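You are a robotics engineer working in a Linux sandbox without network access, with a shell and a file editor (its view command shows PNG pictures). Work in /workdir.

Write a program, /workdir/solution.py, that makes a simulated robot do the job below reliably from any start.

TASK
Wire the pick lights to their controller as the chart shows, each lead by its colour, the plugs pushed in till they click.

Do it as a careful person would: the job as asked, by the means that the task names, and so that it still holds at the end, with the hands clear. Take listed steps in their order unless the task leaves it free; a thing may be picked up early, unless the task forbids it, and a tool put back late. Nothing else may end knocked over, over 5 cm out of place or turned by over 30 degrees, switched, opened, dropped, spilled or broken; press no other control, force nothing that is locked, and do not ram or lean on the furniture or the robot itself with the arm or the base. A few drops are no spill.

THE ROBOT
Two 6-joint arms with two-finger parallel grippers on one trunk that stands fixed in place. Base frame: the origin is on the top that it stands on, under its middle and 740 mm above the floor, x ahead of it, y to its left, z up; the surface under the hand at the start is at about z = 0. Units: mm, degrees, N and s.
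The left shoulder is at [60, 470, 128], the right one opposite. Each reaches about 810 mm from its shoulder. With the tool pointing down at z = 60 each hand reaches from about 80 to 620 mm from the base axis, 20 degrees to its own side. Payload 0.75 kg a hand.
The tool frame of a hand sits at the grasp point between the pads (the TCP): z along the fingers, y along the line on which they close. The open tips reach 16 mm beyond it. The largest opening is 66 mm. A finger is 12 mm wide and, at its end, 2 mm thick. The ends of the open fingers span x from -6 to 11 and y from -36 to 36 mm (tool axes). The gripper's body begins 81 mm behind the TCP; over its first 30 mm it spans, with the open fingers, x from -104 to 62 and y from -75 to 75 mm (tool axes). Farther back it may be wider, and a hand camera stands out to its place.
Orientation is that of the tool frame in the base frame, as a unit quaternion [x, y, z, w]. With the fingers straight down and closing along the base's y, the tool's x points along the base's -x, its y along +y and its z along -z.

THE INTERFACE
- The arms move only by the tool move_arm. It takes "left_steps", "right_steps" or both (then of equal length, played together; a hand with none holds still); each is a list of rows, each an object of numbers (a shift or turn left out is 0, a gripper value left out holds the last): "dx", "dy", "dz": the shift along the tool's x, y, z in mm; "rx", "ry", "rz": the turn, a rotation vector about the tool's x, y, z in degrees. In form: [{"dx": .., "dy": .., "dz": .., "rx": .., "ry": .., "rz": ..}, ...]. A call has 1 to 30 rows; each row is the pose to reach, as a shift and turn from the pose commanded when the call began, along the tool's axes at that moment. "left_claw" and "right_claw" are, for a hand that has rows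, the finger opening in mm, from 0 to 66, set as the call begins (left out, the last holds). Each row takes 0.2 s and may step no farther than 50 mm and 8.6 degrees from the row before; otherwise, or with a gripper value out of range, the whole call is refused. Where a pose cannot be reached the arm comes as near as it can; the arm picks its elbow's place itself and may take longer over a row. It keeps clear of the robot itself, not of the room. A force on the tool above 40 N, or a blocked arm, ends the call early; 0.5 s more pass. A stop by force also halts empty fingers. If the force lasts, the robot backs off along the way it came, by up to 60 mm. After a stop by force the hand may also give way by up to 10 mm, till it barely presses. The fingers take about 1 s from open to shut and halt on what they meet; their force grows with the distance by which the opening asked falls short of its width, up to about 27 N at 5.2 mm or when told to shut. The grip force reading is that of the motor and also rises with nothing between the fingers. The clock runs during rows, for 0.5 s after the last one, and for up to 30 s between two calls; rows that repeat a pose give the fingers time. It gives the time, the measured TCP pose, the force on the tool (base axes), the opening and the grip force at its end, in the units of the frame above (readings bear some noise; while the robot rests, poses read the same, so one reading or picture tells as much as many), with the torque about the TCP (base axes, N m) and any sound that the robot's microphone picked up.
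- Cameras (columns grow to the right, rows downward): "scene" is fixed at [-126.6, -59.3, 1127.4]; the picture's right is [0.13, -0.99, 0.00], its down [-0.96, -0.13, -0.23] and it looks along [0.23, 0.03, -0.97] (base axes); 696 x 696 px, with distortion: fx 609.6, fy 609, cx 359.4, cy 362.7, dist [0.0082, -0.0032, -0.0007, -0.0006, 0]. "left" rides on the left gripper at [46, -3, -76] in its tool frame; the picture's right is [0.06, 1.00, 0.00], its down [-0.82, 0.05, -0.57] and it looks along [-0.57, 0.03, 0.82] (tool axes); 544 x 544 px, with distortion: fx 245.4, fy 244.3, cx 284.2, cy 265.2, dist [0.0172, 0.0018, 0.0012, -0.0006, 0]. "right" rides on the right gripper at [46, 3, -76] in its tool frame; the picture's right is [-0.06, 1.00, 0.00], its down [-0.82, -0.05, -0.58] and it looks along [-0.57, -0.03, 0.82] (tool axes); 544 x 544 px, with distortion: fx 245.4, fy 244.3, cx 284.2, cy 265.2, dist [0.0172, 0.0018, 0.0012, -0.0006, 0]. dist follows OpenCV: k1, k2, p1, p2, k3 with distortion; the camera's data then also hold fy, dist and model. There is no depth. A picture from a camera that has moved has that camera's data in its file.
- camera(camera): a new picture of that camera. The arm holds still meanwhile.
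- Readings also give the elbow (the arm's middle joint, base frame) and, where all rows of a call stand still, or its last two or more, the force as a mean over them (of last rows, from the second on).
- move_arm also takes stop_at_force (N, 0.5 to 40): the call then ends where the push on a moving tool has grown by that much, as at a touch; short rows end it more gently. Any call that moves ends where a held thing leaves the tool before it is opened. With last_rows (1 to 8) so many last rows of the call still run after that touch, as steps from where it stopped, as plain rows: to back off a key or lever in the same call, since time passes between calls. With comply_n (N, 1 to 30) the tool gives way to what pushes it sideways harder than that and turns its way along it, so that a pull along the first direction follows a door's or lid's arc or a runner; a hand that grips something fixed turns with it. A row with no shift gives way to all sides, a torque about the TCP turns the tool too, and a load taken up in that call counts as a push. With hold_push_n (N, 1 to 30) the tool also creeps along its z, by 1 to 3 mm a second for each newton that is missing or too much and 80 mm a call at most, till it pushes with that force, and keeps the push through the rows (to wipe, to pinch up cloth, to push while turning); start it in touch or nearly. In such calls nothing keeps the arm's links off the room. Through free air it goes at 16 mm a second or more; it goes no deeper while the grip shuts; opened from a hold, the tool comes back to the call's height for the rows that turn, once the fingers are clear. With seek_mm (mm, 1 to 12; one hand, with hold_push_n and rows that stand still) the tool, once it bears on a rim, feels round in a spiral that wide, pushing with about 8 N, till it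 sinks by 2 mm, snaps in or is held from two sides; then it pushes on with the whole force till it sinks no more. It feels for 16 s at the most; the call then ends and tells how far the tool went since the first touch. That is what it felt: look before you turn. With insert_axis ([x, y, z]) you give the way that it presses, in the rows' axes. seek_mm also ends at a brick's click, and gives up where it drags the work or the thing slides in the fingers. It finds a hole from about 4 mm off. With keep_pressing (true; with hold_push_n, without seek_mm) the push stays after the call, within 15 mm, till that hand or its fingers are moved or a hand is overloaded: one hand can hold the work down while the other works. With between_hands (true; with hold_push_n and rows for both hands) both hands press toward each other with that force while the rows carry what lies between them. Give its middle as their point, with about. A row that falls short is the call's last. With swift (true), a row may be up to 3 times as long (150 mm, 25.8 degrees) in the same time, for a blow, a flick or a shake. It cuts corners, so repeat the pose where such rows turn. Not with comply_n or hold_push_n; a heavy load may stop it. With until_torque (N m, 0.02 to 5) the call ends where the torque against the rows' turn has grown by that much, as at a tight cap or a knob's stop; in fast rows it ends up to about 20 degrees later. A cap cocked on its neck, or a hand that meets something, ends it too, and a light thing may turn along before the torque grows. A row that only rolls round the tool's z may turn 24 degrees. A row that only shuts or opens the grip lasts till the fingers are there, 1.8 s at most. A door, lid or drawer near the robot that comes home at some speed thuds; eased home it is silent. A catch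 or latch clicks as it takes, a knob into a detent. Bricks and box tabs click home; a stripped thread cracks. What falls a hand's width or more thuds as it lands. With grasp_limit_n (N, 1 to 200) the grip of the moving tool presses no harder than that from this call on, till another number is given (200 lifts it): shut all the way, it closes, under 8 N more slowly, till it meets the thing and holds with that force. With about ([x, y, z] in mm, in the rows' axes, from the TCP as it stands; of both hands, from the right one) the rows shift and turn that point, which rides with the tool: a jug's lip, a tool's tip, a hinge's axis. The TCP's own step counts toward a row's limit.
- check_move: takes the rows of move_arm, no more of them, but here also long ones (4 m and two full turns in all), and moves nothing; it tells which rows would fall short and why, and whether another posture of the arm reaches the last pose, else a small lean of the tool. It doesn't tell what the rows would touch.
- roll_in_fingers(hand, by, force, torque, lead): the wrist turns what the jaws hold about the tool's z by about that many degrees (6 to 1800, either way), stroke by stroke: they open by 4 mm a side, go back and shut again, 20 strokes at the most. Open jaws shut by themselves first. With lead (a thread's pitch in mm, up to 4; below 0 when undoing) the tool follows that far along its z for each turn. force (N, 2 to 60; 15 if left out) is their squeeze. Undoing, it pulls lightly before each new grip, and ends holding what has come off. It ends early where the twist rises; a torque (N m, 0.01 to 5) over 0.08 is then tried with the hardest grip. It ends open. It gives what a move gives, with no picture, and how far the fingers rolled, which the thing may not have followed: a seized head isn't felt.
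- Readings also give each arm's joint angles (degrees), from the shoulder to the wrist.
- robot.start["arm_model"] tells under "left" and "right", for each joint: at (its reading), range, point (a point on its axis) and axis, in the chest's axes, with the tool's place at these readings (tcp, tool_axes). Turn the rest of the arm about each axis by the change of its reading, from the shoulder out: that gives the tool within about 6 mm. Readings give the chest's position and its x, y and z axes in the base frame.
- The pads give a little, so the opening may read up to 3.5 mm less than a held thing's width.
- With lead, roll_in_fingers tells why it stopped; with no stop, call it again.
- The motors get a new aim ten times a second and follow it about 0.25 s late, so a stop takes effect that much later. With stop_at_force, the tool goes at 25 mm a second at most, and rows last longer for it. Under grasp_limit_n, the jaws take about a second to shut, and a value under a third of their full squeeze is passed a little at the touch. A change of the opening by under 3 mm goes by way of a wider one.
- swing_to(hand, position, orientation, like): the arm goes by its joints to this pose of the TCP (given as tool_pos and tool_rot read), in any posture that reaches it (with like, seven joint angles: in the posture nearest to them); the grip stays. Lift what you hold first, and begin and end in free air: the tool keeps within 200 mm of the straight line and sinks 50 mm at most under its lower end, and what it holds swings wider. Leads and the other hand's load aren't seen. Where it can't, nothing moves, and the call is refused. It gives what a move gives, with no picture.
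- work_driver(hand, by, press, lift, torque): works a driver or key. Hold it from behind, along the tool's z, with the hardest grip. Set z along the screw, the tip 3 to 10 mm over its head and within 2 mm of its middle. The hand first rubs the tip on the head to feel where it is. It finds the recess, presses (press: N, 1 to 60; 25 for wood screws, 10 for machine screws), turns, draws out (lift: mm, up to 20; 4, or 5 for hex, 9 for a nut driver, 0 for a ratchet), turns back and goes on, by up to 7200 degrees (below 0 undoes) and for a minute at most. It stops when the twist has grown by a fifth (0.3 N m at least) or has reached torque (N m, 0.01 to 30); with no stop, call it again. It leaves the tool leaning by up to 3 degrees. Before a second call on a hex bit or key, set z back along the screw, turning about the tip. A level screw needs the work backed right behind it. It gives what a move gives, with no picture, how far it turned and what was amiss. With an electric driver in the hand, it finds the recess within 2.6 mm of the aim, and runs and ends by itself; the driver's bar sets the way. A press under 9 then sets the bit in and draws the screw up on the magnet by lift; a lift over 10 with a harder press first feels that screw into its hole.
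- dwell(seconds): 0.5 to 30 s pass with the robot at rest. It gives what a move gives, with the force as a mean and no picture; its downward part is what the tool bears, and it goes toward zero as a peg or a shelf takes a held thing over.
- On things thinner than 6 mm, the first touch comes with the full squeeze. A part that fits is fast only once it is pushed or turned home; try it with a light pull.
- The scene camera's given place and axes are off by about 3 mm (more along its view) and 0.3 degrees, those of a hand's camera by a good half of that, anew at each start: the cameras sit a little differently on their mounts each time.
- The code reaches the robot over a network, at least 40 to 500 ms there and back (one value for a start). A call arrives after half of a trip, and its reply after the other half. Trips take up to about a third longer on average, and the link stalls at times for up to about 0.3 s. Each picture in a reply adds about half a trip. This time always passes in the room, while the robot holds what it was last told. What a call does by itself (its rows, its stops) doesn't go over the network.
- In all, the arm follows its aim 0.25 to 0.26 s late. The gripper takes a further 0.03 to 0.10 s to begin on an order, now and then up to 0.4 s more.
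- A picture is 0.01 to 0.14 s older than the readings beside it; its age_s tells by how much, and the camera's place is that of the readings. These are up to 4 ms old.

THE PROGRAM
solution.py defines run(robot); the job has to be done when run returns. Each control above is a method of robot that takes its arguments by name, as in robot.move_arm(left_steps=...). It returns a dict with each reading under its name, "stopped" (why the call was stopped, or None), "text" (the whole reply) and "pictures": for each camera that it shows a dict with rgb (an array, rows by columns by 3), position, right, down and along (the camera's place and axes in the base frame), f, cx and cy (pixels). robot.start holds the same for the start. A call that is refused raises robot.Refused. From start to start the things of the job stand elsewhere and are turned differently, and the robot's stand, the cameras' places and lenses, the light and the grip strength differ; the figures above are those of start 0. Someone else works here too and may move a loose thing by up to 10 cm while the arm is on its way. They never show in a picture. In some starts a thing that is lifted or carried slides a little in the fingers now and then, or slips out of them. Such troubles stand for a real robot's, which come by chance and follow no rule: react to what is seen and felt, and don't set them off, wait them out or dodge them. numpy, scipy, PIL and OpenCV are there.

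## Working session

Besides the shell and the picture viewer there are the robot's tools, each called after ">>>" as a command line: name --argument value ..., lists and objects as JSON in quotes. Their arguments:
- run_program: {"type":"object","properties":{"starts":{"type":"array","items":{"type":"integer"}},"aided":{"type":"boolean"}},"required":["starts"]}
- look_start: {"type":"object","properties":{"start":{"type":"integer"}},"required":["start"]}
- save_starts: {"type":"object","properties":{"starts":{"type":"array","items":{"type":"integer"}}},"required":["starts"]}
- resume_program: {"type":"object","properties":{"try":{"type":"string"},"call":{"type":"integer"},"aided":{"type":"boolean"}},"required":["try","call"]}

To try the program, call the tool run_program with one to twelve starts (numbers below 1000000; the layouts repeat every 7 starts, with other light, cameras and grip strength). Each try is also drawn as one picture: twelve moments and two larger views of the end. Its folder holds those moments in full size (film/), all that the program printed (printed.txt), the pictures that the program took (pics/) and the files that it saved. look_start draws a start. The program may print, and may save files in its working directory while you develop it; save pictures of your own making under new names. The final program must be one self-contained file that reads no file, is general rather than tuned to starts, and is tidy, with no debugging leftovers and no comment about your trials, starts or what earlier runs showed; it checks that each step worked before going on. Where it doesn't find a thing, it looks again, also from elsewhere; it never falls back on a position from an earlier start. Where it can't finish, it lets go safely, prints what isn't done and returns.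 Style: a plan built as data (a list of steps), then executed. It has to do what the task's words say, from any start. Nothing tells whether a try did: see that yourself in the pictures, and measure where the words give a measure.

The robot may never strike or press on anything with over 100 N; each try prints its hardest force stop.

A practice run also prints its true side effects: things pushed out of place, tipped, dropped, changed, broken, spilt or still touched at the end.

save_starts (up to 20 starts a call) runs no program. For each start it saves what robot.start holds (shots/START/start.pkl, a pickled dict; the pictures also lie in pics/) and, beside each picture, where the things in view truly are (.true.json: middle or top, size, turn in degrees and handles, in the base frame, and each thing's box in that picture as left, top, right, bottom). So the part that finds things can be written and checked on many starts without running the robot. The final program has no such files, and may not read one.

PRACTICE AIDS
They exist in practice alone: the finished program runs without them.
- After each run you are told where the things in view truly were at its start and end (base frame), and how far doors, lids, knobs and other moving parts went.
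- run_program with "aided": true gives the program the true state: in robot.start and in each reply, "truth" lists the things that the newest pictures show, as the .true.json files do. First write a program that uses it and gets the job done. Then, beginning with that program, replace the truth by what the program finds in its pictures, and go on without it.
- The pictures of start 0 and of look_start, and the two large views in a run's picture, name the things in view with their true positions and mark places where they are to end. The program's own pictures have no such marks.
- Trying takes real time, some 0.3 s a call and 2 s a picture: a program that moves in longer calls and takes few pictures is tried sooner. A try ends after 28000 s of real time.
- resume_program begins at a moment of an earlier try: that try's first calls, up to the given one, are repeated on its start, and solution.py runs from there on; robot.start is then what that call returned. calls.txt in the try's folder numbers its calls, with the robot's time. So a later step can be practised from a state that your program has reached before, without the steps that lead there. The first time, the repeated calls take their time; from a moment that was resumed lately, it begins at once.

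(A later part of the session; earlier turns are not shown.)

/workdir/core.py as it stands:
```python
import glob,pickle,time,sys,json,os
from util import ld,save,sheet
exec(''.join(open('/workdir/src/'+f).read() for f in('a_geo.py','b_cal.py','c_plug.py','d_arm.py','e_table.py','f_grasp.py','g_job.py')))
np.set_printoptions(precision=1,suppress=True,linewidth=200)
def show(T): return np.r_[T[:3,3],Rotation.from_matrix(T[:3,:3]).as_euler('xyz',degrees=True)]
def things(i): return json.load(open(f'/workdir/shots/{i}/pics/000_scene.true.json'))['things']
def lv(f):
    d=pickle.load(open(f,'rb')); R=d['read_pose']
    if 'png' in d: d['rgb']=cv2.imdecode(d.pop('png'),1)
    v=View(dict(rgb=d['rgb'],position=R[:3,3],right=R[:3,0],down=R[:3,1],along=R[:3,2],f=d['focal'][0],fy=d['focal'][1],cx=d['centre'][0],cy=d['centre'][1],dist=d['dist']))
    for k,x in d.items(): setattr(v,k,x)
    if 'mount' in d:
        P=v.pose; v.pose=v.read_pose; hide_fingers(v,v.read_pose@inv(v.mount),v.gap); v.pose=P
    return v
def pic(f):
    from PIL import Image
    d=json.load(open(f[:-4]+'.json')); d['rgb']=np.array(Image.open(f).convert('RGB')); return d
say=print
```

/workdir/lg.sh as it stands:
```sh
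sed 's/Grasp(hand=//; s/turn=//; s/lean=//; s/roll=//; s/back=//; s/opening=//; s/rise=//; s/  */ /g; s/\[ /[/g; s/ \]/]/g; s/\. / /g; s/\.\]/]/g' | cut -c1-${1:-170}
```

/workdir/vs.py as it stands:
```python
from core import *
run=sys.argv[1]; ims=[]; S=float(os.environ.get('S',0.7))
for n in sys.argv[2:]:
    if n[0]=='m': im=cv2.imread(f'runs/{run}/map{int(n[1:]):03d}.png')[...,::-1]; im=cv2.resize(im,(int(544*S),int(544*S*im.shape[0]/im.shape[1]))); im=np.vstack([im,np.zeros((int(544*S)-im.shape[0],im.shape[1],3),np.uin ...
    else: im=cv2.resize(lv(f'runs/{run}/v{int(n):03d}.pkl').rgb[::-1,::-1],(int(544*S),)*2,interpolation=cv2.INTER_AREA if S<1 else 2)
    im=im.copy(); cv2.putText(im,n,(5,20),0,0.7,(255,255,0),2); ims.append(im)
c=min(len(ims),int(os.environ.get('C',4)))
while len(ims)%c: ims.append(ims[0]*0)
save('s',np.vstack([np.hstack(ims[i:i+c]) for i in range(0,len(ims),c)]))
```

>>> run_program --starts '[140,141,142,143,144,145,146]'

```text
start 140: the program ran to its end; ended at 726 s after 421 calls; force stops 0; side effects: none; picture: runs/027_start140/film.png
truly, at the start (base frame, mm): red lead middle [108.0, -5.0, 3.0]; red plug middle [209.0, -21.0, 7.0], turned -125.0 degrees; red plug middle [156.0, -95.0, 7.0], turned -125.0 degrees; green lead middle [88.0, 129.0, 3.0]; green plug middle [196.0, 131.0, 7.0], turned -125.0 degrees; green plug middle [145.0, 57.0, 7.0], turned -125.0 degrees; blue lead middle [-29.0, 234.0, 3.0]; blue plug middle [69.0, 261.0, 7.0], turned -101.0 degrees; blue plug middle [51.0, 173.0, 7.0], turned -101.0 degrees; yellow lead middle [-12.0, -167.0, 3.0]; yellow plug middle [89.0, -150.0, 7.0], turned -106.0 degrees; yellow plug middle [63.0, -236.0, 7.0], turned -106.0 degrees; wiring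 chart middle [434.0, -16.0, 131.0], turned -87.0 degrees
truly, at the end (base frame, mm): red lead middle [136.0, 48.0, 18.0]; red plug middle [222.0, 114.0, 34.0], turned -90.0 degrees; red plug middle [222.0, -4.0, 35.0], turned -91.0 degrees; green lead middle [147.0, 179.0, 30.0]; green plug middle [221.0, 272.0, 34.0], turned -84.0 degrees; green plug middle [221.0, 164.0, 34.0], turned -85.0 degrees; blue lead middle [135.0, -112.0, 17.0]; blue plug middle [222.0, -56.0, 34.0], turned -90.0 degrees; blue plug middle [222.0, -174.0, 33.0], turned -90.0 degrees; yellow lead middle [151.0, -246.0, 16.0]; yellow plug middle [222.0, -225.0, 34.0], turned -92.0 degrees; yellow plug middle [222.0, -333.0, 33.0], turned -93.0 degrees; clip box middle [180.0, 600.0, 9.0], turned -95.0 degrees; soap box middle [50.0, 600.0, 9.0], turned -86.0 degrees; teal mailer right inner wall middle [88.0, 706.0, 2.0], turned to 0.0 degrees (shut 90.0, open 0.0); teal mailer right wall top middle [88.0, 740.0, 2.0], turned to 0.0 degrees (shut 90.0, open 0.0)
truly, parts that move: teal mailer right inner wall turns from 90 (shut) to 0 (open) degrees: 0 at the start, 0 to 0 on the way, 0 at the end; teal mailer right wall top turns from 90 (shut) to 0 (open) degrees: 0 at the start, 0 to 0 on the way, 0 at the end
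blind
['BC BC ', '-C -C ', '-C -C ']
scramble yellow [  64.  -217.2   41.8   58.9]
scramble red [  27.1 -195.    39.5   92.9]
scramble blue [187.6 289.5  20.5  -3.4]
Trouble at the step 'plug in both ends of the red lead': INJECTED drop red [147.  89.  72.]
All four leads are wired as the chart shows, and every plug has latched.
picks 15 touches 9 shoves 0 troubles 1 pulls 0 views 128

start 141: the program crashed; ended at 636 s after 301 calls; force stops 0; side effects: none; picture: runs/027_start141/film.png
truly, at the start (base frame, mm): red lead middle [113.0, -224.0, 3.0]; red plug middle [207.0, -185.0, 7.0], turned -94.0 degrees; red plug middle [201.0, -275.0, 7.0], turned -94.0 degrees; green lead middle [66.0, 87.0, 3.0]; green plug middle [168.0, 97.0, 7.0], turned -111.0 degrees; green plug middle [135.0, 13.0, 7.0], turned -111.0 degrees; blue lead middle [69.0, 258.0, 3.0]; blue plug middle [170.0, 275.0, 7.0], turned -107.0 degrees; blue plug middle [143.0, 189.0, 7.0], turned -107.0 degrees; yellow lead middle [16.0, -290.0, 4.0]; yellow plug middle [113.0, -257.0, 7.0], turned -97.0 degrees; yellow plug middle [102.0, -346.0, 7.0], turned -97.0 degrees; wiring chart middle [405.0, 75.0, 131.0], turned -86.0 degrees
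truly, at the end (base frame, mm): red lead middle [103.0, -27.0, 6.0]; red plug middle [174.0, 99.0, 7.0], turned -20.0 degrees; red plug middle [137.0, -166.0, 8.0], turned -151.0 degrees; green lead middle [134.0, 220.0, 18.0]; green plug middle [222.0, 274.0, 34.0], turned -90.0 degrees; green plug middle [222.0, 166.0, 33.0], turned -90.0 degrees; blue lead middle [6.0, 276.0, 3.0]; blue plug middle [136.0, 312.0, 7.0], turned -88.0 degrees; blue plug middle [36.0, 189.0, 7.0], turned -102.0 degrees; yellow lead middle [58.0, -231.0, 3.0]; yellow plug middle [138.0, -117.0, 7.0], turned -32.0 degrees; yellow plug middle [111.0, -351.0, 7.0], turned -132.0 degrees; wiring chart middle [405.0, 75.0, 131.0], turned -86.0 degrees
uble at the step 'plug in both ends of the red lead': the red plug is no longer where it was seen
Trouble at the step 'plug in both ends of the red lead': the red plug is no longer where it was seen
Trouble at the step 'plug in both ends of the red lead': the red plug is no longer where it was seen
Trouble at the step 'plug in both ends of the red lead': the red plug is no longer where it was seen
Trouble at the step 'plug in both ends of the red lead': the red plug is no longer where it was seen
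Trouble at the step 'plug in both ends of the red lead': the red plug is no longer where it was seen
Trouble at the step 'plug in both ends of the red lead': the red plug is no longer where it was seen
Trouble at the step 'plug in both ends of the red lead': the red plug is no longer where it was seen
picks 19 touches 2 shoves 0 troubles 11 pulls 0 views 101
Traceback (most recent call last):
  File "solution.py", line 1371, in carry_out
    if step.action(*step.arguments):
       ~~~~~~~~~~~^^^^^^^^^^^^^^^^^
  File "solution.py", line 1334, in wire
    self.advance(colour, ports)
    ~~~~~~~~~~~~^^^^^^^^^^^^^^^
  File "solution.py", line 1308, in advance
    return self.plug_in(colour, plug, grasp, port)
           ~~~~~~~~~~~~^^^^^^^^^^^^^^^^^^^^^^^^^^^
  File "solution.py", line 1265, in plug_in
    grasp, in_hand = self.pick(colour, plug, grasp)
                     ~~~~~~~~~^^^^^^^^^^^^^^^^^^^^^
  File "solution.py", line 1114, in pick
    raise Trouble(f"the {colour} plug is no longer where it was seen")
<run_path>.Trouble: the red plug is no longer where it was seen

During handling of the above exception, another exception occurred:

Traceback (most recent call last):
  File "solution.py", line 1450, in run
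    _run(robot)
    ~~~~^^^^^^^
  File "solution.py", line 1390, in run
    carry_out(job, job.wiring_plan())
    ~~~~~~~~~^^^^^^^^^^^^^^^^^^^^^^^^
  File "solution.py", line 1375, in carry_out
    limit(job)  #DBG
    ~~~~~^^^^^
  File "solution.py", line 718, in limit
    if sum('TROUBLE' in l and 'INJECTED' not in l for l in LINES)>9: summary(job); raise SystemError('too many troubles')
                                                                                   ^^^^^^^^^^^^^^^^^^^^^^^^^^^^^^^^^^^^^^
SystemError: too many troubles

start 142: the program crashed; ended at 501 s after 282 calls; force stops 0; side effects: none; picture: runs/027_start142/film.png
truly, at the start (base frame, mm): red lead middle [35.0, -101.0, 3.0]; red plug middle [113.0, -36.0, 7.0], turned -77.0 degrees; red plug middle [134.0, -124.0, 7.0], turned -77.0 degrees; green lead middle [96.0, 133.0, 3.0]; green plug middle [197.0, 148.0, 7.0], turned -108.0 degrees; green plug middle [170.0, 62.0, 7.0], turned -108.0 degrees; blue lead middle [84.0, 243.0, 3.0]; blue plug middle [176.0, 286.0, 7.0], turned -91.0 degrees; blue plug middle [175.0, 196.0, 7.0], turned -91.0 degrees; yellow lead middle [40.0, -272.0, 3.0]; yellow plug middle [133.0, -231.0, 7.0], turned -93.0 degrees; yellow plug middle [129.0, -321.0, 7.0], turned -93.0 degrees; wiring chart middle [483.0, -22.0, 131.0], turned -96.0 degrees
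truly, at the end (base frame, mm): red lead middle [65.0, -26.0, 3.0]; red plug middle [141.0, 88.0, 7.0], turned -46.0 degrees; red plug middle [142.0, -123.0, 7.0], turned -114.0 degrees; green lead middle [134.0, 219.0, 17.0]; green plug middle [222.0, 274.0, 33.0], turned -90.0 degrees; green plug middle [222.0, 166.0, 33.0], turned -90.0 degrees; blue lead middle [10.0, 290.0, 4.0]; blue plug middle [139.0, 316.0, 7.0], turned -93.0 degrees; blue plug middle [40.0, 201.0, 7.0], turned -108.0 degrees; yellow lead middle [133.0, -282.0, 17.0]; yellow plug middle [222.0, -226.0, 33.0], turned -90.0 degrees; yellow plug middle [222.0, -334.0, 34.0], turned -90.0 degrees; wiring chart middle [483.0, -22.0, 131.0], turned -96.0 degrees
]
Trouble at the step 'plug in both ends of the red lead': the right arm cannot reach [139.  88.  93.]
Trouble at the step 'plug in both ends of the red lead': the right arm cannot reach [139.  88.  93.]
picks 11 touches 4 shoves 0 troubles 10 pulls 0 views 85
Traceback (most recent call last):
  File "solution.py", line 1371, in carry_out
    if step.action(*step.arguments):
       ~~~~~~~~~~~^^^^^^^^^^^^^^^^^
  File "solution.py", line 1334, in wire
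    self.advance(colour, ports)
    ~~~~~~~~~~~~^^^^^^^^^^^^^^^
  File "solution.py", line 1302, in advance
    pairs = list(zip(self.find_plugs(colour), ports))
                     ~~~~~~~~~~~~~~~^^^^^^^^
  File "solution.py", line 1022, in find_plugs
    self.look_at_table(self.arms[hand], place, leans)
    ~~~~~~~~~~~~~~~~~~^^^^^^^^^^^^^^^^^^^^^^^^^^^^^^^
  File "solution.py", line 1003, in look_at_table
    self.travel(arm, poses[0], claw=66)
    ~~~~~~~~~~~^^^^^^^^^^^^^^^^^^^^^^^^
  File "solution.py", line 1424, in travel
    return old_travel(self, arm, target, height, claw)
  File "solution.py", line 934, in travel
    arm.go(first, *way, last, target, step=40, claw=claw)
    ~~~~~~^^^^^^^^^^^^^^^^^^^^^^^^^^^^^^^^^^^^^^^^^^^^^^^
  File "solution.py", line 618, in go
    angles = self.posture(moved(here, change * i / count), angles + offsets) - offsets
             ~~~~~~~~~~~~^^^^^^^^^^^^^^^^^^^^^^^^^^^^^^^^^^^^^^^^^^^^^^^^^^^
  File "solution.py", line 608, in posture
    raise Trouble(f"the {self.hand} arm cannot reach {target[:3, 3].round()}")
<run_path>.Trouble: the right arm cannot reach [139.  88.  93.]

During handling of the above exception, another exception occurred:

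Traceback (most recent call last):
  File "solution.py", line 1450, in run
    _run(robot)
    ~~~~^^^^^^^
  File "solution.py", line 1390, in run
    carry_out(job, job.wiring_plan())
    ~~~~~~~~~^^^^^^^^^^^^^^^^^^^^^^^^
  File "solution.py", line 1375, in carry_out
    limit(job)  #DBG
    ~~~~~^^^^^
  File "solution.py", line 718, in limit
    if sum('TROUBLE' in l and 'INJECTED' not in l for l in LINES)>9: summary(job); raise SystemError('too many troubles')
                                                                                   ^^^^^^^^^^^^^^^^^^^^^^^^^^^^^^^^^^^^^^
SystemError: too many troubles

start 143: the program ran to its end; ended at 705 s after 419 calls; force stops 0; side effects: none; picture: runs/027_start143/film.png
truly, at the start (base frame, mm): red lead middle [78.0, -148.0, 3.0]; red plug middle [146.0, -72.0, 7.0], turned -67.0 degrees; red plug middle [180.0, -155.0, 7.0], turned -67.0 degrees; green lead middle [107.0, 125.0, 6.0]; green plug middle [207.0, 106.0, 7.0], turned -129.0 degrees; green plug middle [150.0, 36.0, 7.0], turned -129.0 degrees; blue lead middle [-3.0, 117.0, 3.0]; blue plug middle [75.0, 184.0, 7.0], turned -76.0 degrees; blue plug middle [97.0, 96.0, 7.0], turned -76.0 degrees; yellow lead middle [14.0, -294.0, 3.0]; yellow plug middle [77.0, -220.0, 7.0], turned -68.0 degrees; yellow plug middle [116.0, -287.0, 7.0], turned -60.0 degrees; wiring chart middle [459.0, -146.0, 131.0], turned -99.0 degrees
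truly, at the end (base frame, mm): red lead middle [135.0, 54.0, 18.0]; red plug middle [222.0, 114.0, 34.0], turned -90.0 degrees; red plug middle [222.0, -4.0, 34.0], turned -90.0 degrees; green lead middle [135.0, 216.0, 19.0]; green plug middle [222.0, 274.0, 34.0], turned -90.0 degrees; green plug middle [223.0, 166.0, 34.0], turned -90.0 degrees; blue lead middle [135.0, -115.0, 17.0]; blue plug middle [222.0, -56.0, 34.0], turned -90.0 degrees; blue plug middle [222.0, -174.0, 34.0], turned -90.0 degrees; yellow lead middle [133.0, -281.0, 17.0]; yellow plug middle [222.0, -226.0, 34.0], turned -90.0 degrees; yellow plug middle [221.0, -334.0, 33.0], turned -90.0 degrees; clip box middle [180.0, 600.0, 9.0], turned -95.0 degrees; soap box middle [50.0, 600.0, 9.0], turned -86.0 degrees; wiring chart middle [459.0, -146.0, 131.0], turned -99.0 degrees; teal mailer right inner wall middle [88.0, 706.0, 2.0], turned to 0.0 degrees (shut 90.0, open 0.0)
truly, parts that move: teal mailer right inner wall turns from 90 (shut) to 0 (open) degrees: 0 at the start, 0 to 0 on the way, 0 at the end
blind
['BC B- ', '-C -C ', '-C -C ']
scramble green [ 81.9 156.6  30.3  43.2]
scramble yellow [ 141.9 -264.1   48.8   36.4]
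scramble blue [169.3 164.4  37.5 -75.3]
Trouble at the step 'plug in both ends of the red lead': INJECTED drop red [168. -34.  72.]
All four leads are wired as the chart shows, and every plug has latched.
picks 15 touches 11 shoves 0 troubles 1 pulls 0 views 126

start 144: the program ran to its end; ended at 697 s after 431 calls; force stops 0; side effects: none; picture: runs/027_start144/film.png
truly, at the start (base frame, mm): red lead middle [70.0, -100.0, 3.0]; red plug middle [141.0, -28.0, 7.0], turned -71.0 degrees; red plug middle [171.0, -113.0, 7.0], turned -71.0 degrees; green lead middle [20.0, 125.0, 3.0]; green plug middle [117.0, 156.0, 7.0], turned -99.0 degrees; green plug middle [103.0, 67.0, 7.0], turned -99.0 degrees; blue lead middle [-74.0, 190.0, 3.0]; blue plug middle [13.0, 243.0, 7.0], turned -85.0 degrees; blue plug middle [21.0, 153.0, 7.0], turned -85.0 degrees; yellow lead middle [-24.0, -237.0, 3.0]; yellow plug middle [78.0, -242.0, 7.0], turned -119.0 degrees; yellow plug middle [35.0, -321.0, 7.0], turned -119.0 degrees; wiring chart middle [428.0, 67.0, 131.0], turned -91.0 degrees
truly, at the end (base frame, mm): red lead middle [150.0, 62.0, 19.0]; red plug middle [222.0, -4.0, 33.0], turned -90.0 degrees; red plug middle [222.0, 114.0, 34.0], turned -90.0 degrees; green lead middle [134.0, 219.0, 17.0]; green plug middle [222.0, 274.0, 34.0], turned -90.0 degrees; green plug middle [222.0, 166.0, 34.0], turned -89.0 degrees; blue lead middle [135.0, -115.0, 17.0]; blue plug middle [222.0, -56.0, 34.0], turned -90.0 degrees; blue plug middle [222.0, -174.0, 34.0], turned -90.0 degrees; yellow lead middle [134.0, -281.0, 18.0]; yellow plug middle [222.0, -226.0, 34.0], turned -90.0 degrees; yellow plug middle [222.0, -334.0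, 34.0], turned -90.0 degrees; clip box middle [180.0, 600.0, 9.0], turned -95.0 degrees; wiring chart middle [428.0, 67.0, 131.0], turned -91.0 degrees
truly, parts that move: teal mailer right inner wall turns from 90 (shut) to 0 (open) degrees: 0 at the start, 0 to 0 on the way, 0 at the end
blind
['BC -C ', '-C -C ', '-C -C ']
scramble blue [115.2 228.   29.2  17.3]
scramble red [142.1 -19.5  34.9  18.7]
scramble yellow [ 181.9 -300.7   48.6   95.2]
Trouble at the step 'plug in both ends of the red lead': the red plug is no longer where it was seen
Trouble at the step 'plug in both ends of the red lead': the red plug has moved
All four leads are wired as the chart shows, and every plug has latched.
picks 18 touches 8 shoves 0 troubles 2 pulls 0 views 133

start 145: the program crashed; ended at 509 s after 238 calls; force stops 1, the hardest at 47 N; side effects: none; picture: runs/027_start145/film.png
truly, at the start (base frame, mm): red lead middle [79.0, -116.0, 3.0]; red plug middle [181.0, -124.0, 7.0], turned -121.0 degrees; red plug middle [135.0, -201.0, 7.0], turned -121.0 degrees; green lead middle [35.0, 101.0, 3.0]; green plug middle [141.0, 107.0, 7.0], turned -118.0 degrees; green plug middle [99.0, 27.0, 7.0], turned -118.0 degrees; blue lead middle [-28.0, 185.0, 3.0]; blue plug middle [60.0, 237.0, 7.0], turned -85.0 degrees; blue plug middle [67.0, 147.0, 7.0], turned -85.0 degrees; yellow lead middle [7.0, -302.0, 3.0]; yellow plug middle [97.0, -253.0, 7.0], turned -88.0 degrees; yellow plug middle [101.0, -343.0, 7.0], turned -88.0 degrees; wiring chart middle [438.0, -130.0, 131.0], turned -77.0 degrees
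truly, at the end (base frame, mm): red lead middle [118.0, -243.0, 8.0]; red plug middle [160.0, -149.0, 7.0], turned -45.0 degrees; red plug middle [160.0, -191.0, 9.0], turned 7.0 degrees; green lead middle [53.0, 191.0, 14.0]; green plug middle [146.0, 125.0, 7.0], turned 89.0 degrees; green plug middle [134.0, 273.0, 9.0], turned 107.0 degrees; blue lead middle [-27.0, 188.0, 3.0]; blue plug middle [60.0, 237.0, 7.0], turned -86.0 degrees; blue plug middle [69.0, 156.0, 7.0], turned -84.0 degrees; yellow lead middle [66.0, -321.0, 4.0]; yellow plug middle [161.0, -259.0, 7.0], turned -36.0 degrees; yellow plug middle [132.0, -370.0, 7.0], turned -89.0 degrees; wiring chart middle [438.0, -130.0, 131.0], turned -77.0 degrees
uble at the step 'plug in both ends of the green lead': stopped in row 6 (left hand): the force on the tool passed its limit at 47 N (the readings are from after the stop); the commanded pose is now the measured one
Trouble at the step 'plug in both ends of the green lead': the green plug is no longer where it was seen
Trouble at the step 'plug in both ends of the green lead': the green plug has moved
Trouble at the step 'plug in both ends of the green lead': the green plug is no longer where it was seen
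Trouble at the step 'plug in both ends of the green lead': the green plug has moved
Trouble at the step 'plug in both ends of the green lead': the green plug is no longer where it was seen
Trouble at the step 'plug in both ends of the green lead': the green plug is no longer where it was seen
picks 16 touches 0 shoves 0 troubles 10 pulls 0 views 86
Traceback (most recent call last):
  File "solution.py", line 1371, in carry_out
    if step.action(*step.arguments):
       ~~~~~~~~~~~^^^^^^^^^^^^^^^^^
  File "solution.py", line 1334, in wire
    self.advance(colour, ports)
    ~~~~~~~~~~~~^^^^^^^^^^^^^^^
  File "solution.py", line 1308, in advance
    return self.plug_in(colour, plug, grasp, port)
           ~~~~~~~~~~~~^^^^^^^^^^^^^^^^^^^^^^^^^^^
  File "solution.py", line 1265, in plug_in
    grasp, in_hand = self.pick(colour, plug, grasp)
                     ~~~~~~~~~^^^^^^^^^^^^^^^^^^^^^
  File "solution.py", line 1114, in pick
    raise Trouble(f"the {colour} plug is no longer where it was seen")
<run_path>.Trouble: the green plug is no longer where it was seen

During handling of the above exception, another exception occurred:

Traceback (most recent call last):
  File "solution.py", line 1450, in run
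    _run(robot)
    ~~~~^^^^^^^
  File "solution.py", line 1390, in run
    carry_out(job, job.wiring_plan())
    ~~~~~~~~~^^^^^^^^^^^^^^^^^^^^^^^^
  File "solution.py", line 1375, in carry_out
    limit(job)  #DBG
    ~~~~~^^^^^
  File "solution.py", line 718, in limit
    if sum('TROUBLE' in l and 'INJECTED' not in l for l in LINES)>9: summary(job); raise SystemError('too many troubles')
                                                                                   ^^^^^^^^^^^^^^^^^^^^^^^^^^^^^^^^^^^^^^
SystemError: too many troubles

start 146: the program ran to its end; ended at 842 s after 470 calls; force stops 0; side effects: none; picture: runs/027_start146/film.png
truly, at the start (base frame, mm): red lead middle [31.0, -179.0, 3.0]; red plug middle [94.0, -98.0, 7.0], turned -64.0 degrees; red plug middle [133.0, -179.0, 7.0], turned -64.0 degrees; green lead middle [95.0, 37.0, 3.0]; green plug middle [193.0, 65.0, 7.0], turned -100.0 degrees; green plug middle [177.0, -23.0, 7.0], turned -100.0 degrees; blue lead middle [-41.0, 154.0, 3.0]; blue plug middle [5.0, 245.0, 7.0], turned -53.0 degrees; yellow lead middle [35.0, -293.0, 3.0]; yellow plug middle [131.0, -257.0, 7.0], turned -96.0 degrees; yellow plug middle [122.0, -347.0, 7.0], turned -96.0 degrees; wiring chart middle [449.0, -29.0, 131.0], turned -102.0 degrees
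truly, at the end (base frame, mm): red lead middle [135.0, 55.0, 17.0]; red plug middle [222.0, 114.0, 34.0], turned -90.0 degrees; red plug middle [222.0, -4.0, 34.0], turned -90.0 degrees; green lead middle [134.0, 219.0, 17.0]; green plug middle [222.0, 274.0, 34.0], turned -90.0 degrees; green plug middle [222.0, 166.0, 33.0], turned -90.0 degrees; blue lead middle [135.0, -115.0, 16.0]; blue plug middle [222.0, -56.0, 34.0], turned -90.0 degrees; blue plug middle [222.0, -174.0, 33.0], turned -91.0 degrees; yellow lead middle [134.0, -278.0, 18.0]; yellow plug middle [222.0, -226.0, 33.0], turned -90.0 degrees; yellow plug middle [222.0, -334.0, 34.0], turned -91.0 degrees; clip box middle [180.0, 600.0, 9.0], turned -95.0 degrees; soap box middle [50.0, 600.0, 9.0], turned -86.0 degrees; teal mailer right inner wall middle [88.0, 706.0, 2.0], turned to 0.0 degrees (shut 90.0, open 0.0); teal mailer right wall top middle [88.0, 740.0, 2.0], turned to 0.0 degrees (shut 90.0, open 0.0)
truly, parts that move: teal mailer right inner wall turns from 90 (shut) to 0 (open) degrees: 0 at the start, 0 to 0 on the way, 0 at the end; teal mailer right wall top turns from 90 (shut) to 0 (open) degrees: 0 at the start, 0 to 0 on the way, 0 at the end; teal mailer right lid wing turns from 90 (shut) to 0 (open) degrees: 0 at the start, 0 to 0 on the way, 0 at the end
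blind
['BC B- ', '-C -C ', '-C -C ']
scramble blue [ 89.9 130.7  28.9 -63.9]
scramble red [  21.3 -238.4   30.4  -51.4]
scramble yellow [  73.4 -238.    35.8   69.1]
All four leads are wired as the chart shows, and every plug has latched.
picks 16 touches 9 shoves 3 troubles 0 pulls 1 views 133
```

```bash
cd /workdir; n=$(grep -n TROUBLE runs/027_start141/log.txt | grep -v INJ | head -1 | cut -d: -f1); sed -n "$((n-32)),$((n+16))p" runs/027_start141/log.txt | sh lg.sh 130; cat runs/027_start141/printed.txt | head -7 | cut -c1-150
```

```text
424 r travel<travel [250 -430 225] err [0.3 0.6 -0.3 0.6 0.2 0.2] F [-0 0 -1] gap 65.8
428 l travel<travel [136 77 60] err [0.6 -0.8 -5.2 1 -0.1 0.1] F [0 -1 2] gap 43.8
 view 68
 plug red [137 97.5 90] 0.96
 plug red [155 -178.5 -50] 0.93
 hover [137.6 92.8 6.9 -0.5 2.5 84.3] 0.79
431 l pick [136 78 34] err [1.3 1.1 -0.4 -0.2 0.1 -0.1] F [0 -1 3] gap 29.7
 view 69
 near [137.5 92.3 7.5 -0.3 2.3 84.2] 0.74 'left', 0, 15, 0, 5, 30, 1)
434 l pick [137 87 20] err [1.5 -0 0.9 0.1 -0.2 0.2] F [1 -1 2] gap 29.7
436 l pick [139 87 20] err [0 0 0 0 -0 0] F [0 -2 6] gap 14.9
437 l pick [138 81 48] err [-1.3 0.2 -1.8 0.5 0.3 -0.1] F [-1 -0 -4] gap 14.9
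 view 70
 in hand [-0.3 -0.4 0.2 -0.2 2.9 0.1] tips [-4.5 0.4 -4.3] 0.62
442 l travel<travel [157 101 72] err [-0.6 -0.4 0 -0.4 0 -0.1] F [0 -7 -1] gap 14.9
444 l travel<insert [157 101 72] err [0 0 0 -0 0 0] F [1 -5 -2] gap 23.8
446 l travel<insert [157 101 72] err [0 0 0 -0 0 0] F [0 -4 -1] gap 0.0
TROUBLE Trouble('INJECTED drop red [157 101 72]')
449 l release [157 101 72] err [0 0 0 -0 0 0] F [-0 -0 0] gap 25.9
451 l release [157 101 97] err [0.1 0.6 -0.1 0.2 -0 0.1] F [-0 -0 -4] gap 25.9
454 l travel<travel [135 175 205] err [-0.1 1.2 0.9 -0.3 -0.2 0.2] F [1 -6 2] gap 66.1
 view 71
456 l look_at_table [135 175 205] err [1.3 -0.8 -0.1 0 0.1 -0] F [-2 4 -2] gap 66.1
 view 72
 plug red [173 96 70] 0.98
 plug red [167 70.5 -100] 0.61
 pick red [167 70.5 6.1 0 0 -100] 'left', 0, 15, 10, 5, 30, 1)
462 l travel<travel [165 76 63] err [-0.7 -1 0.4 0.1 -0.3 -0.4] F [0 -1 3] gap 43.9
 view 73
 plug red [171.5 96 70] 0.98
 plug red [165.5 70.5 -100] 0.62
 hover [167.4 70.5 5.8 -1.8 0.9 -110] 0.18
TROUBLE Trouble('the red plug is no longer where it was seen')
466 l release [165 77 61] err [0 0 0 0 -0 0] F [0 -0 2] gap 26.0
467 l release [165 77 86] err [-0.9 0.8 -0.5 0 0.2 0.1] F [1 -1 -4] gap 26.0
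473 l travel<travel [135 175 205] err [-1.1 0.8 0.9 -0.5 0.2 -0.1] F [0 -1 -3] gap 66.0
 view 74
475 l look_at_table [135 175 205] err [2.6 0 -1 0.1 -0.2 -0] F [-2 4 -3] gap 66.0
 view 75
 plug red [173 96 70] 0.98
 plug red [167 70.5 -100] 0.61
 pick red [167 70.5 6.1 0 0 -100] 'left', 0, 15, 10, 5, 30, 1)
482 l travel<travel [165 76 63] err [-1.1 -1 -0.2 0.4 0.2 0.2] F [0 -1 2] gap 44.0
 view 76
 plug red [171.5 96 70] 0.98
 plug red [165.5 70.5 -100] 0.62
 hover [168 73 6.1 0.9 2.1 -109.4] 0.11
TROUBLE Trouble('the red plug is no longer where it was seen')
485 l release [165 76 61] err [0 0 0 -0 0 0] F [-0 1 1] gap 26.0
blind
['BC BC ', '-C -C ', '-C -C ']
scramble red [ 157.4 -247.5   18.8   79.7]
scramble green [177.1 218.   21.2  33.4]
scramble yellow [ 135.8 -128.1   15.1   98.3]
Trouble at the step 'plug in both ends of the red lead': INJECTED drop red [157. 101.  72.]
Trouble at the step 'plug in both ends of the red lead': the red plug is no longer where it was seen
```

```bash
cd /workdir; n=$(grep -n TROUBLE runs/027_start142/log.txt | grep -v INJ | head -1 | cut -d: -f1); sed -n "$((n-26)),$((n+8))p" runs/027_start142/log.txt | sh lg.sh 130; cat runs/027_start142/printed.txt | head -7 | cut -c1-150
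```

```text
 plug red [132.5 -123 0] 0.96
 plug blue [134 315 0] 0.97
 plug blue [33.5 201 -20] 0.92
STEP plug in both ends of the red lead
 plug red [111.5 -36 0] 0.99
 plug red [132.5 -123 0] 0.96
 pick red [111.5 -36 6.7 0 0 0] 'right', 0, -5, 0, 5, 30, 1)
455 l travel<travel [250 430 225] err [-1.8 -0.1 0.2 -1 0.2 0.1] F [-1 -0 -1] gap 66.1
459 r travel<travel [112 -36 59] err [1.9 -3.8 -5.5 -1.1 -0.7 -0.1] F [-0 1 2] gap 44.3
 view 82
 plug red [111.5 -36 0] 1.00
 plug red [131 -123 0] 0.99
 hover [114.4 -34.8 2.3 2.2 -5.7 0.4] 0.59
461 r pick [103 -35 26] err [3.3 -0.9 -0.4 0 -0.5 0.2] F [0 -0 3] gap 29.9
 view 83
 near [112.5 -35.5 6.8 -0.8 -0.3 0.2] 0.66 'right', 0, -5, 0, 5, 30, 1)
463 r pick [113 -35 17] err [1.8 -0.8 0.1 -0.2 0.1 0.3] F [-0 0 2] gap 29.9
466 r pick [115 -37 17] err [0 0 0 0 0 0] F [1 2 6] gap 15.1
467 r pick [109 -37 45] err [1.2 0.4 -2.6 -0.5 -0.3 -0.1] F [0 1 -4] gap 15.1
 view 84
 in hand [-0.2 -0.3 -0.3 -0 0.8 -0.1] tips [-2.9 0.3 -5.4] 0.68
 lay down [140 90 6.7 0 0 60]
471 r travel<travel [140 90 33] err [0.6 1.4 10.2 0.9 -0 0] F [1 1 1] gap 15.1
473 r lay_down [140 90 18] err [0.2 -0.5 -1.8 -0.6 -0 0.3] F [-2 -11 10] gap 15.1
475 r release [140 90 16] err [0 0 0 0 0 0] F [2 7 1] gap 25.7
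477 r release [140 90 41] err [-0.9 -0.7 -8.7 -0.5 0.2 -0.2] F [0 -1 -3] gap 26.1
TROUBLE Trouble('the right arm cannot reach [140 89 115]')
479 r release [140 89 33] err [0 0 0 -0 0 0] F [1 3 -1] gap 26.1
480 r release [140 89 58] err [-0.3 0.2 -6.7 -0.5 -0 0.2] F [-2 -13 -1] gap 26.1
TROUBLE Trouble('the right arm cannot reach [139 89 83]')
483 r release [139 89 51] err [0 0 0 -0 0 -0] F [-1 -10 -2] gap 26.1
484 r release [139 89 76] err [-0.2 -1 -5.2 -0.5 0.1 -0.2] F [-1 -9 -1] gap 26.1
TROUBLE Trouble('the right arm cannot reach [139 88 93]')
487 r release [139 89 71] err [0 0 0 -0 0 0] F [-2 -8 -1] gap 26.1
TROUBLE Trouble('the right arm cannot reach [139 89 93]')
blind
['BC B- ', '-C -C ', '-C -C ']
scramble yellow [  18.4 -209.3   47.2  -36.2]
scramble green [124.6  67.9  27.9 -94.4]
scramble blue [188.2 276.4  49.7  48.6]
Trouble at the step 'plug in both ends of the red lead': the right arm cannot reach [140.  89. 115.]
Trouble at the step 'plug in both ends of the red lead': the right arm cannot reach [139.  89.  83.]
```

```bash
cd /workdir; cat runs/027_start145/printed.txt | head -9 | cut -c1-150; grep -n -E "STEP|  pick|hover|near|in hand|lay down|TROUBLE|plug (green)|!!" runs/027_start145/log.txt | sed -n '18,200p' | sh lg.sh 120 | head -100
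```

```text
blind
['BC B- ', 'BC -C ', '-C -C ']
scramble red [ 126.7 -198.3   31.6   74.1]
scramble yellow [ 166.9 -259.6   27.7   80.5]
scramble green [143.5 118.2  44.3  28. ]
Trouble at the step 'plug in both ends of the green lead': the green plug is no longer where it was seen
Trouble at the step 'plug in both ends of the green lead': the green plug has moved
Trouble at the step 'plug in both ends of the green lead': stopped in row 6 (left hand): the force on the tool passed its limit at 47 N (the readings 
Trouble at the step 'plug in both ends of the green lead': the green plug is no longer where it was seen
118: plug green [102.5 24 -30] 0.96
119: hover [100 25.9 7.2 -0.2 19.4 -27.7] 0.82
122: near [99.6 25.8 6.7 -3.6 -4.8 -28.4] 0.75 'left', 0, -5, 0, 5, 30, 1)
127: in hand [1.1 0.1 -1.8 0.7 -2.9 -0.2] tips [-4.8 -0.2 -3.9] 0.75
140: plug green [144.5 115.5 30] 0.83
141: plug green [152 102 -30] 0.66
148:STEP make room for the green lead
154: plug green [144.5 111 20] 0.85
155: plug green [149 96 -90] 0.59
162:STEP plug in both ends of the green lead
163: plug green [144.5 111 20] 0.85
164: plug green [149 96 -90] 0.59
165: pick green [144.5 111 5.9 0 0 20] 'left', 0, 15, 0, 5, 30, 1)
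168: plug green [155 124.5 40] 0.96
169: plug green [129.5 112.5 -170] 0.81
170: hover [146.9 120.2 11.4 -2.3 -1.6 28.3] 0.41
173: near [141.6 117.4 17.7 -1.2 -6.5 31.4] 0.46 'left', 0, 15, 0, 5, 26, 5.5)
178: in hand [-1.4 0 1.8 -0.2 0.1 -0.9] tips [-2.5 -0 -3.2] 0.57
179: lay down [140 270 5.9 0 0 0]
188: plug green [149 123 0] 0.94
189: plug green [137 273 30] 0.86
190: pick green [137 273 5.9 0 0 30] 'left', 0, 15, 0, 5, 30, 1)
193: plug green [144.5 276 30] 0.95
194: plug green [149 123 0] 0.94
195: hover [144.7 276.6 1.1 2 -0.4 33.4] 0.30
196:TROUBLE Trouble('the green plug is no longer where it was seen')
203: plug green [149 123 0] 0.95
204: plug green [138.5 273 30] 0.82
205: pick green [138.5 273 5.9 0 0 30] 'left', 0, 15, 0, 5, 30, 1)
208: plug green [144.5 276 30] 0.96
209: plug green [149 123 0] 0.95
210: hover [146.2 277.6 -1 -0.6 9.5 29.1] 0.52
213: near [144.2 275.4 11.7 7.4 44.1 36.7] 0.33 'left', 0, 15, 0, 5, 30, 1)
214:TROUBLE Trouble('the green plug has moved')
221: plug green [149 123 0] 0.96
222: plug green [137 273 30] 0.87
223: pick green [137 273 5.9 0 0 30] 'left', 0, 15, 0, 5, 30, 1)
226: plug green [144.5 276 30] 0.97
227: plug green [149 123 0] 0.96
228: hover [146.4 277.9 -1.7 -0.5 5.8 29.6] 0.52
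231: near [147.3 278.4 -2.4 -0.8 5 30.1] 0.42 'left', 0, 15, 0, 5, 23, 1)
232:328 l go [141 274 18] err [0 0 0 -0 0 0] F [0 -0 5] gap 23.1 !! stopped in row 6 (left hand): the force on the tool 
233:TROUBLE Trouble('stopped in row 6 (left hand): the force on the tool passed its limit at 47 N (the readings are from
240: plug green [149 123 0] 0.95
241: plug green [137 273 30] 0.83
242: pick green [137 273 5.9 0 0 30] 'left', 0, 25, 0, 5, 30, 1)
245: plug green [146 277.5 30] 0.96
246: plug green [149 123 0] 0.95
247: hover [149.5 279 0.7 2.3 16.8 28.6] 0.52
250: near [153.8 281.4 -1.3 -1.4 11.9 28.1] 0.46 'left', 0, 25, 0, 1, 23, 1)
255: in hand [-2.5 1.1 1.8 -1.4 1.5 1.6] tips [-0.2 -1.2 1.8] 0.52
256: lay down [140 270 5.9 0 0 0]
265: plug green [149 123 0] 0.96
266: plug green [128 273 20] 0.94
267: pick green [128 273 5.9 0 0 20] 'left', 0, 15, 0, 5, 30, 1)
270: plug green [149 123 0] 0.96
271: plug green [132.5 274.5 20] 0.91
272: hover [128.8 274.9 5.2 -7.6 0.2 21.6] 0.27
273:TROUBLE Trouble('the green plug is no longer where it was seen')
280: plug green [149 124.5 0] 0.95
281: plug green [128 273 20] 0.94
282: pick green [128 273 5.9 0 0 20] 'left', 0, 15, 0, 5, 30, 1)
285: plug green [149 124.5 0] 0.95
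286: plug green [131 273 20] 0.93
287: hover [128.8 271.8 6.9 -2.7 -0.2 20.8] 0.52
290: near [125.7 272.4 10.1 -13.9 4.8 24.7] 0.18 'left', 0, 15, 0, 5, 30, 1)
291:TROUBLE Trouble('the green plug has moved')
298: plug green [126.5 271.5 20] 0.94
299: plug green [149 123 0] 0.94
300: pick green [126.5 271.5 5.9 0 0 20] 'left', 0, 15, 0, 5, 30, 1)
303: plug green [149 123 0] 0.94
304: plug green [132.5 274.5 20] 0.91
305: hover [131.8 274.2 4 -6.1 7.9 21.3] 0.27
306:TROUBLE Trouble('the green plug is no longer where it was seen')
313: plug green [149 123 0] 0.96
314: plug green [126.5 271.5 20] 0.94
315: pick green [126.5 271.5 5.9 0 0 20] 'left', 0, 15, 0, 5, 30, 1)
318: plug green [149 123 0] 0.96
319: plug green [129.5 273 20] 0.91
320: hover [128.1 271.5 8 -3.6 -1.2 20.7] 0.50
323: near [130.7 273.5 5 3 1.9 21.4] 0.38 'left', 0, 15, 0, 5, 23, 1)
328: in hand [10.4 1.5 -8.1 0 5.3 -0.2] tips [-15.5 -1.5 3.6] 0.38
329: lay down [140 270 5.9 0 0 0]
338: plug green [135.5 273 20] 0.96
339: plug green [149 123 0] 0.93
340: pick green [135.5 273 5.9 0 0 20] 'left', 0, 15, 0, 5, 30, 1)
343: plug green [138.5 273 20] 0.94
344: plug green [149 123 0] 0.93
345: hover [137.2 274.4 5.1 -1.5 4 17.8] 0.36
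348: near [138.1 274.1 4.5 -2.7 -2.8 20.9] 0.27 'left', 0, 15, 0, 5, 30, 1)
349:TROUBLE Trouble('the green plug has moved')
356: plug green [147.5 124.5 0] 0.96
357: plug green [134 273 20] 0.95
358: pick green [134 273 5.9 0 0 20] 'left', 0, 15, 0, 5, 30, 1)
361: plug green [147.5 124.5 0] 0.96
362: plug green [137 273 20] 0.95
363: hover [135.8 273.2 6.9 -7.5 5 16.9] 0.34
364:TROUBLE Trouble('the green plug is no longer where it was seen')
371: plug green [149 124.5 0] 0.96
372: plug green [135.5 273 20] 0.94
```

```bash
cd /workdir; grep -n -E "in port|pull|shove|!!|touch" runs/027_start146/log.txt | sh lg.sh 130 | head -50
```

```text
185: touch 1 (0, 0) [0 0] [-1.5 -1.7 -0.1]
194:249 l push 13 [219 272 45] err [0.5 -0.5 0.5 0.2 0.1 -0.7] F [-18 3 7] gap 14.9 !! heard: snap
201: in port 1 [12.2 -0.8 0.4] 0.82 latched
226: touch 2 (0, 0) [0 0] [1.1 -0.3 -0.2]
233:290 l push 11 [217 164 46] err [2.7 -0.1 0.4 -0.2 -0.1 -0] F [-13 4 3] gap 15.1 !! heard: snap
240: in port 2 [12.4 0.2 0.1] 0.79 latched
354: touch 3 (0, 0) [0 0] [-1.4 -1.6 0.8]
361:428 l push 11 [216 112 45] err [2.9 -0.7 1.3 -0.1 -0.1 0] F [-14 6 2] gap 14.6 !! heard: snap
368: in port 3 [12.3 0 0.1] 0.82 latched
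394: touch 4 (0, 0) [0 0] [0.1 0.5 -0.2]
403:472 r push 13 [217 -6 44] err [2.3 -0 -0.6 0.2 0.2 -0.2] F [-17 -7 0] gap 14.9 !! heard: snap
410: in port 4 [13.3 0.6 0.3] 0.84 latched
469: touch 8 (0, 0) [0 0] [-0.2 0.1 -3.4]
482: touch 8 (0, 0) [-0 2.4] [0.4 -0.6 0.9]
489:553 r push 11 [212 -336 44] err [1.3 0.3 0.3 -0.2 -0.2 0.2] F [-12 -2 4] gap 14.8 !! heard: snap
496: in port 8 [10.7 -0.3 -0.6] 0.86 latched
499: in port 8 [10.8 0.4 0] 0.86 latched
500:566 r shove [185 -335 62] err [0.5 -0.7 -0.7 -5.4 4.6 -0.2] F [-0 0 3] gap 21.7
501:568 r shove [195 -335 46] err [0.6 0.4 2.6 -0.3 0.5 -0.3] F [1 4 -0] gap 21.7
502:570 r shove [196 -335 48] err [0 0 0 -0 0 0] F [-1 2 2] gap 0.0
518: pull 0 [-0.3 -0.4 -0.5]
520: pull -1.5 [-2.1 0.2 -0.5]
522: pull -2.5 [-4.2 0.5 -1.6]
542: in port 8 [10.1 -0.8 -0.5] 0.84 latched
545: in port 8 [9.9 -0.7 -0.6] 0.82 latched
546:607 r shove [184 -335 62] err [1.3 -2.1 -0.3 -5.7 4.7 -0.3] F [1 1 1] gap 22.0
547:608 r shove [194 -335 46] err [-0.4 1.6 1.4 -0.2 0.4 0.2] F [2 5 0] gap 22.0
548:611 r shove [194 -334 47] err [0 0 0 -0 -0 0] F [1 1 0] gap 7.5
564: pull 0 [-0.2 0.5 -0.2]
566: pull -1.5 [-0.2 1 0.1]
568: pull -2.5 [-0.4 1.5 1]
570: pull -3.5 [-0.3 1.7 1.5]
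576: in port 8 [12.4 -0.2 -0.2] 0.79 latched
601: touch 7 (0, 0) [0 0] [0.5 -0.3 -1]
610:670 r push 13 [213 -228 43] err [1.6 -0.2 -0.2 0.2 -0.1 -0.3] F [-15 -6 3] gap 14.8 !! heard: snap
617: in port 7 [11.6 0.1 1.1] 0.89 latched
674: touch 5 (0, 0) [0 0] [-2.6 1.1 0.2]
683:749 l push 13 [216 -59 46] err [2.5 -0.5 0.9 -0.1 -0 0.2] F [-15 2 4] gap 15.1 !! heard: snap
690: in port 5 [13.9 -0.5 0.3] 0.80 latched
720: touch 6 (0, 0) [0 0] [0.6 0.4 -0.3]
727:802 r push 11 [214 -176 43] err [1.5 -0.1 0 0 -0 -0.2] F [-12 -3 1] gap 14.9 !! heard: snap
734: in port 6 [12.3 -1 0.4] 0.79 latched
738: in port 8 [12.4 -0.4 -0.9] 0.84 latched
741: in port 7 [12.2 0.4 0.4] 0.89 latched
745: in port 6 [12.2 -0.2 0.8] 0.89 latched
748: in port 5 [13.6 0.4 0.3] 0.77 latched
752: in port 4 [13 -0.4 0.1] 0.82 latched
756: in port 3 [11.8 0.1 0.6] 0.84 latched
760: in port 2 [12.3 -0.2 0.3] 0.79 latched
763: in port 1 [12.8 -0.2 -0.3] 0.68 latched
```

```bash
cd /workdir; grep -n -E "view" runs/027_start145/log.txt | sed -n '32,62p' | tr '\n' ' '; sed -n '166,232p' runs/027_start145/log.txt | grep -E "view|hover|near|pick" | sh lg.sh 110 | head -40
```

```text
121:   view 31 126:   view 32 132:   view 33 134:   view 34 137:   view 35 139:   view 36 151:   view 37 153:   view 38 167:   view 39 172:   view 40 177:   view 41 185:   view 42 187:   view 43 192:   view 44 200:   view 45 202:   view 46 207:   view 47 212:   view 48 218:   view 49 220:   view 50 225:   view 51 230:   view 52 237:   view 53 239:   view 54 244:   view 55 249:   view 56 254:   view 57 262:   view 58 264:   view 59 269:   view 60 277:   view 61  view 39
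 hover [146.9 120.2 11.4 -2.3 -1.6 28.3] 0.41
257 l pick [133 113 42] err [-0.2 -0.7 -0.6 -0.1 0.1 0.1] F [0 -1 3] gap 26.0
 view 40
 near [141.6 117.4 17.7 -1.2 -6.5 31.4] 0.46 'left', 0, 15, 0, 5, 26, 5.5)
259 l pick [137 115 34] err [0.9 -1 -0.5 -0.1 -0 0] F [0 -1 2] gap 26.0
262 l pick [139 114 33] err [0 0 0 -0 0 -0] F [0 -2 6] gap 15.0
264 l pick [134 111 60] err [-0.4 -0.7 -0.6 0.4 0.2 -0.5] F [-0 -2 -4] gap 15.0
 view 41
 view 42
 view 43
 pick green [137 273 5.9 0 0 30] 'left', 0, 15, 0, 5, 30, 1)
 view 44
 hover [144.7 276.6 1.1 2 -0.4 33.4] 0.30
 view 45
 view 46
 pick green [138.5 273 5.9 0 0 30] 'left', 0, 15, 0, 5, 30, 1)
 view 47
 hover [146.2 277.6 -1 -0.6 9.5 29.1] 0.52
305 l pick [135 272 27] err [1.1 -0.2 -0.6 0.1 -0.2 0.3] F [-0 -1 2] gap 29.8
 view 48
 near [144.2 275.4 11.7 7.4 44.1 36.7] 0.33 'left', 0, 15, 0, 5, 30, 1)
 view 49
 view 50
 pick green [137 273 5.9 0 0 30] 'left', 0, 15, 0, 5, 30, 1)
 view 51
 hover [146.4 277.9 -1.7 -0.5 5.8 29.6] 0.52
325 l pick [134 271 26] err [0.9 -0.1 -0 -0 0 0.5] F [-0 -0 2] gap 23.1
 view 52
 near [147.3 278.4 -2.4 -0.8 5 30.1] 0.42 'left', 0, 15, 0, 5, 23, 1)
```

```bash
cd /workdir; C=4 S=0.8 python3 vs.py 027_start145 39 40 41 42 44 48 60 m59
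```

```text
(no output)
```

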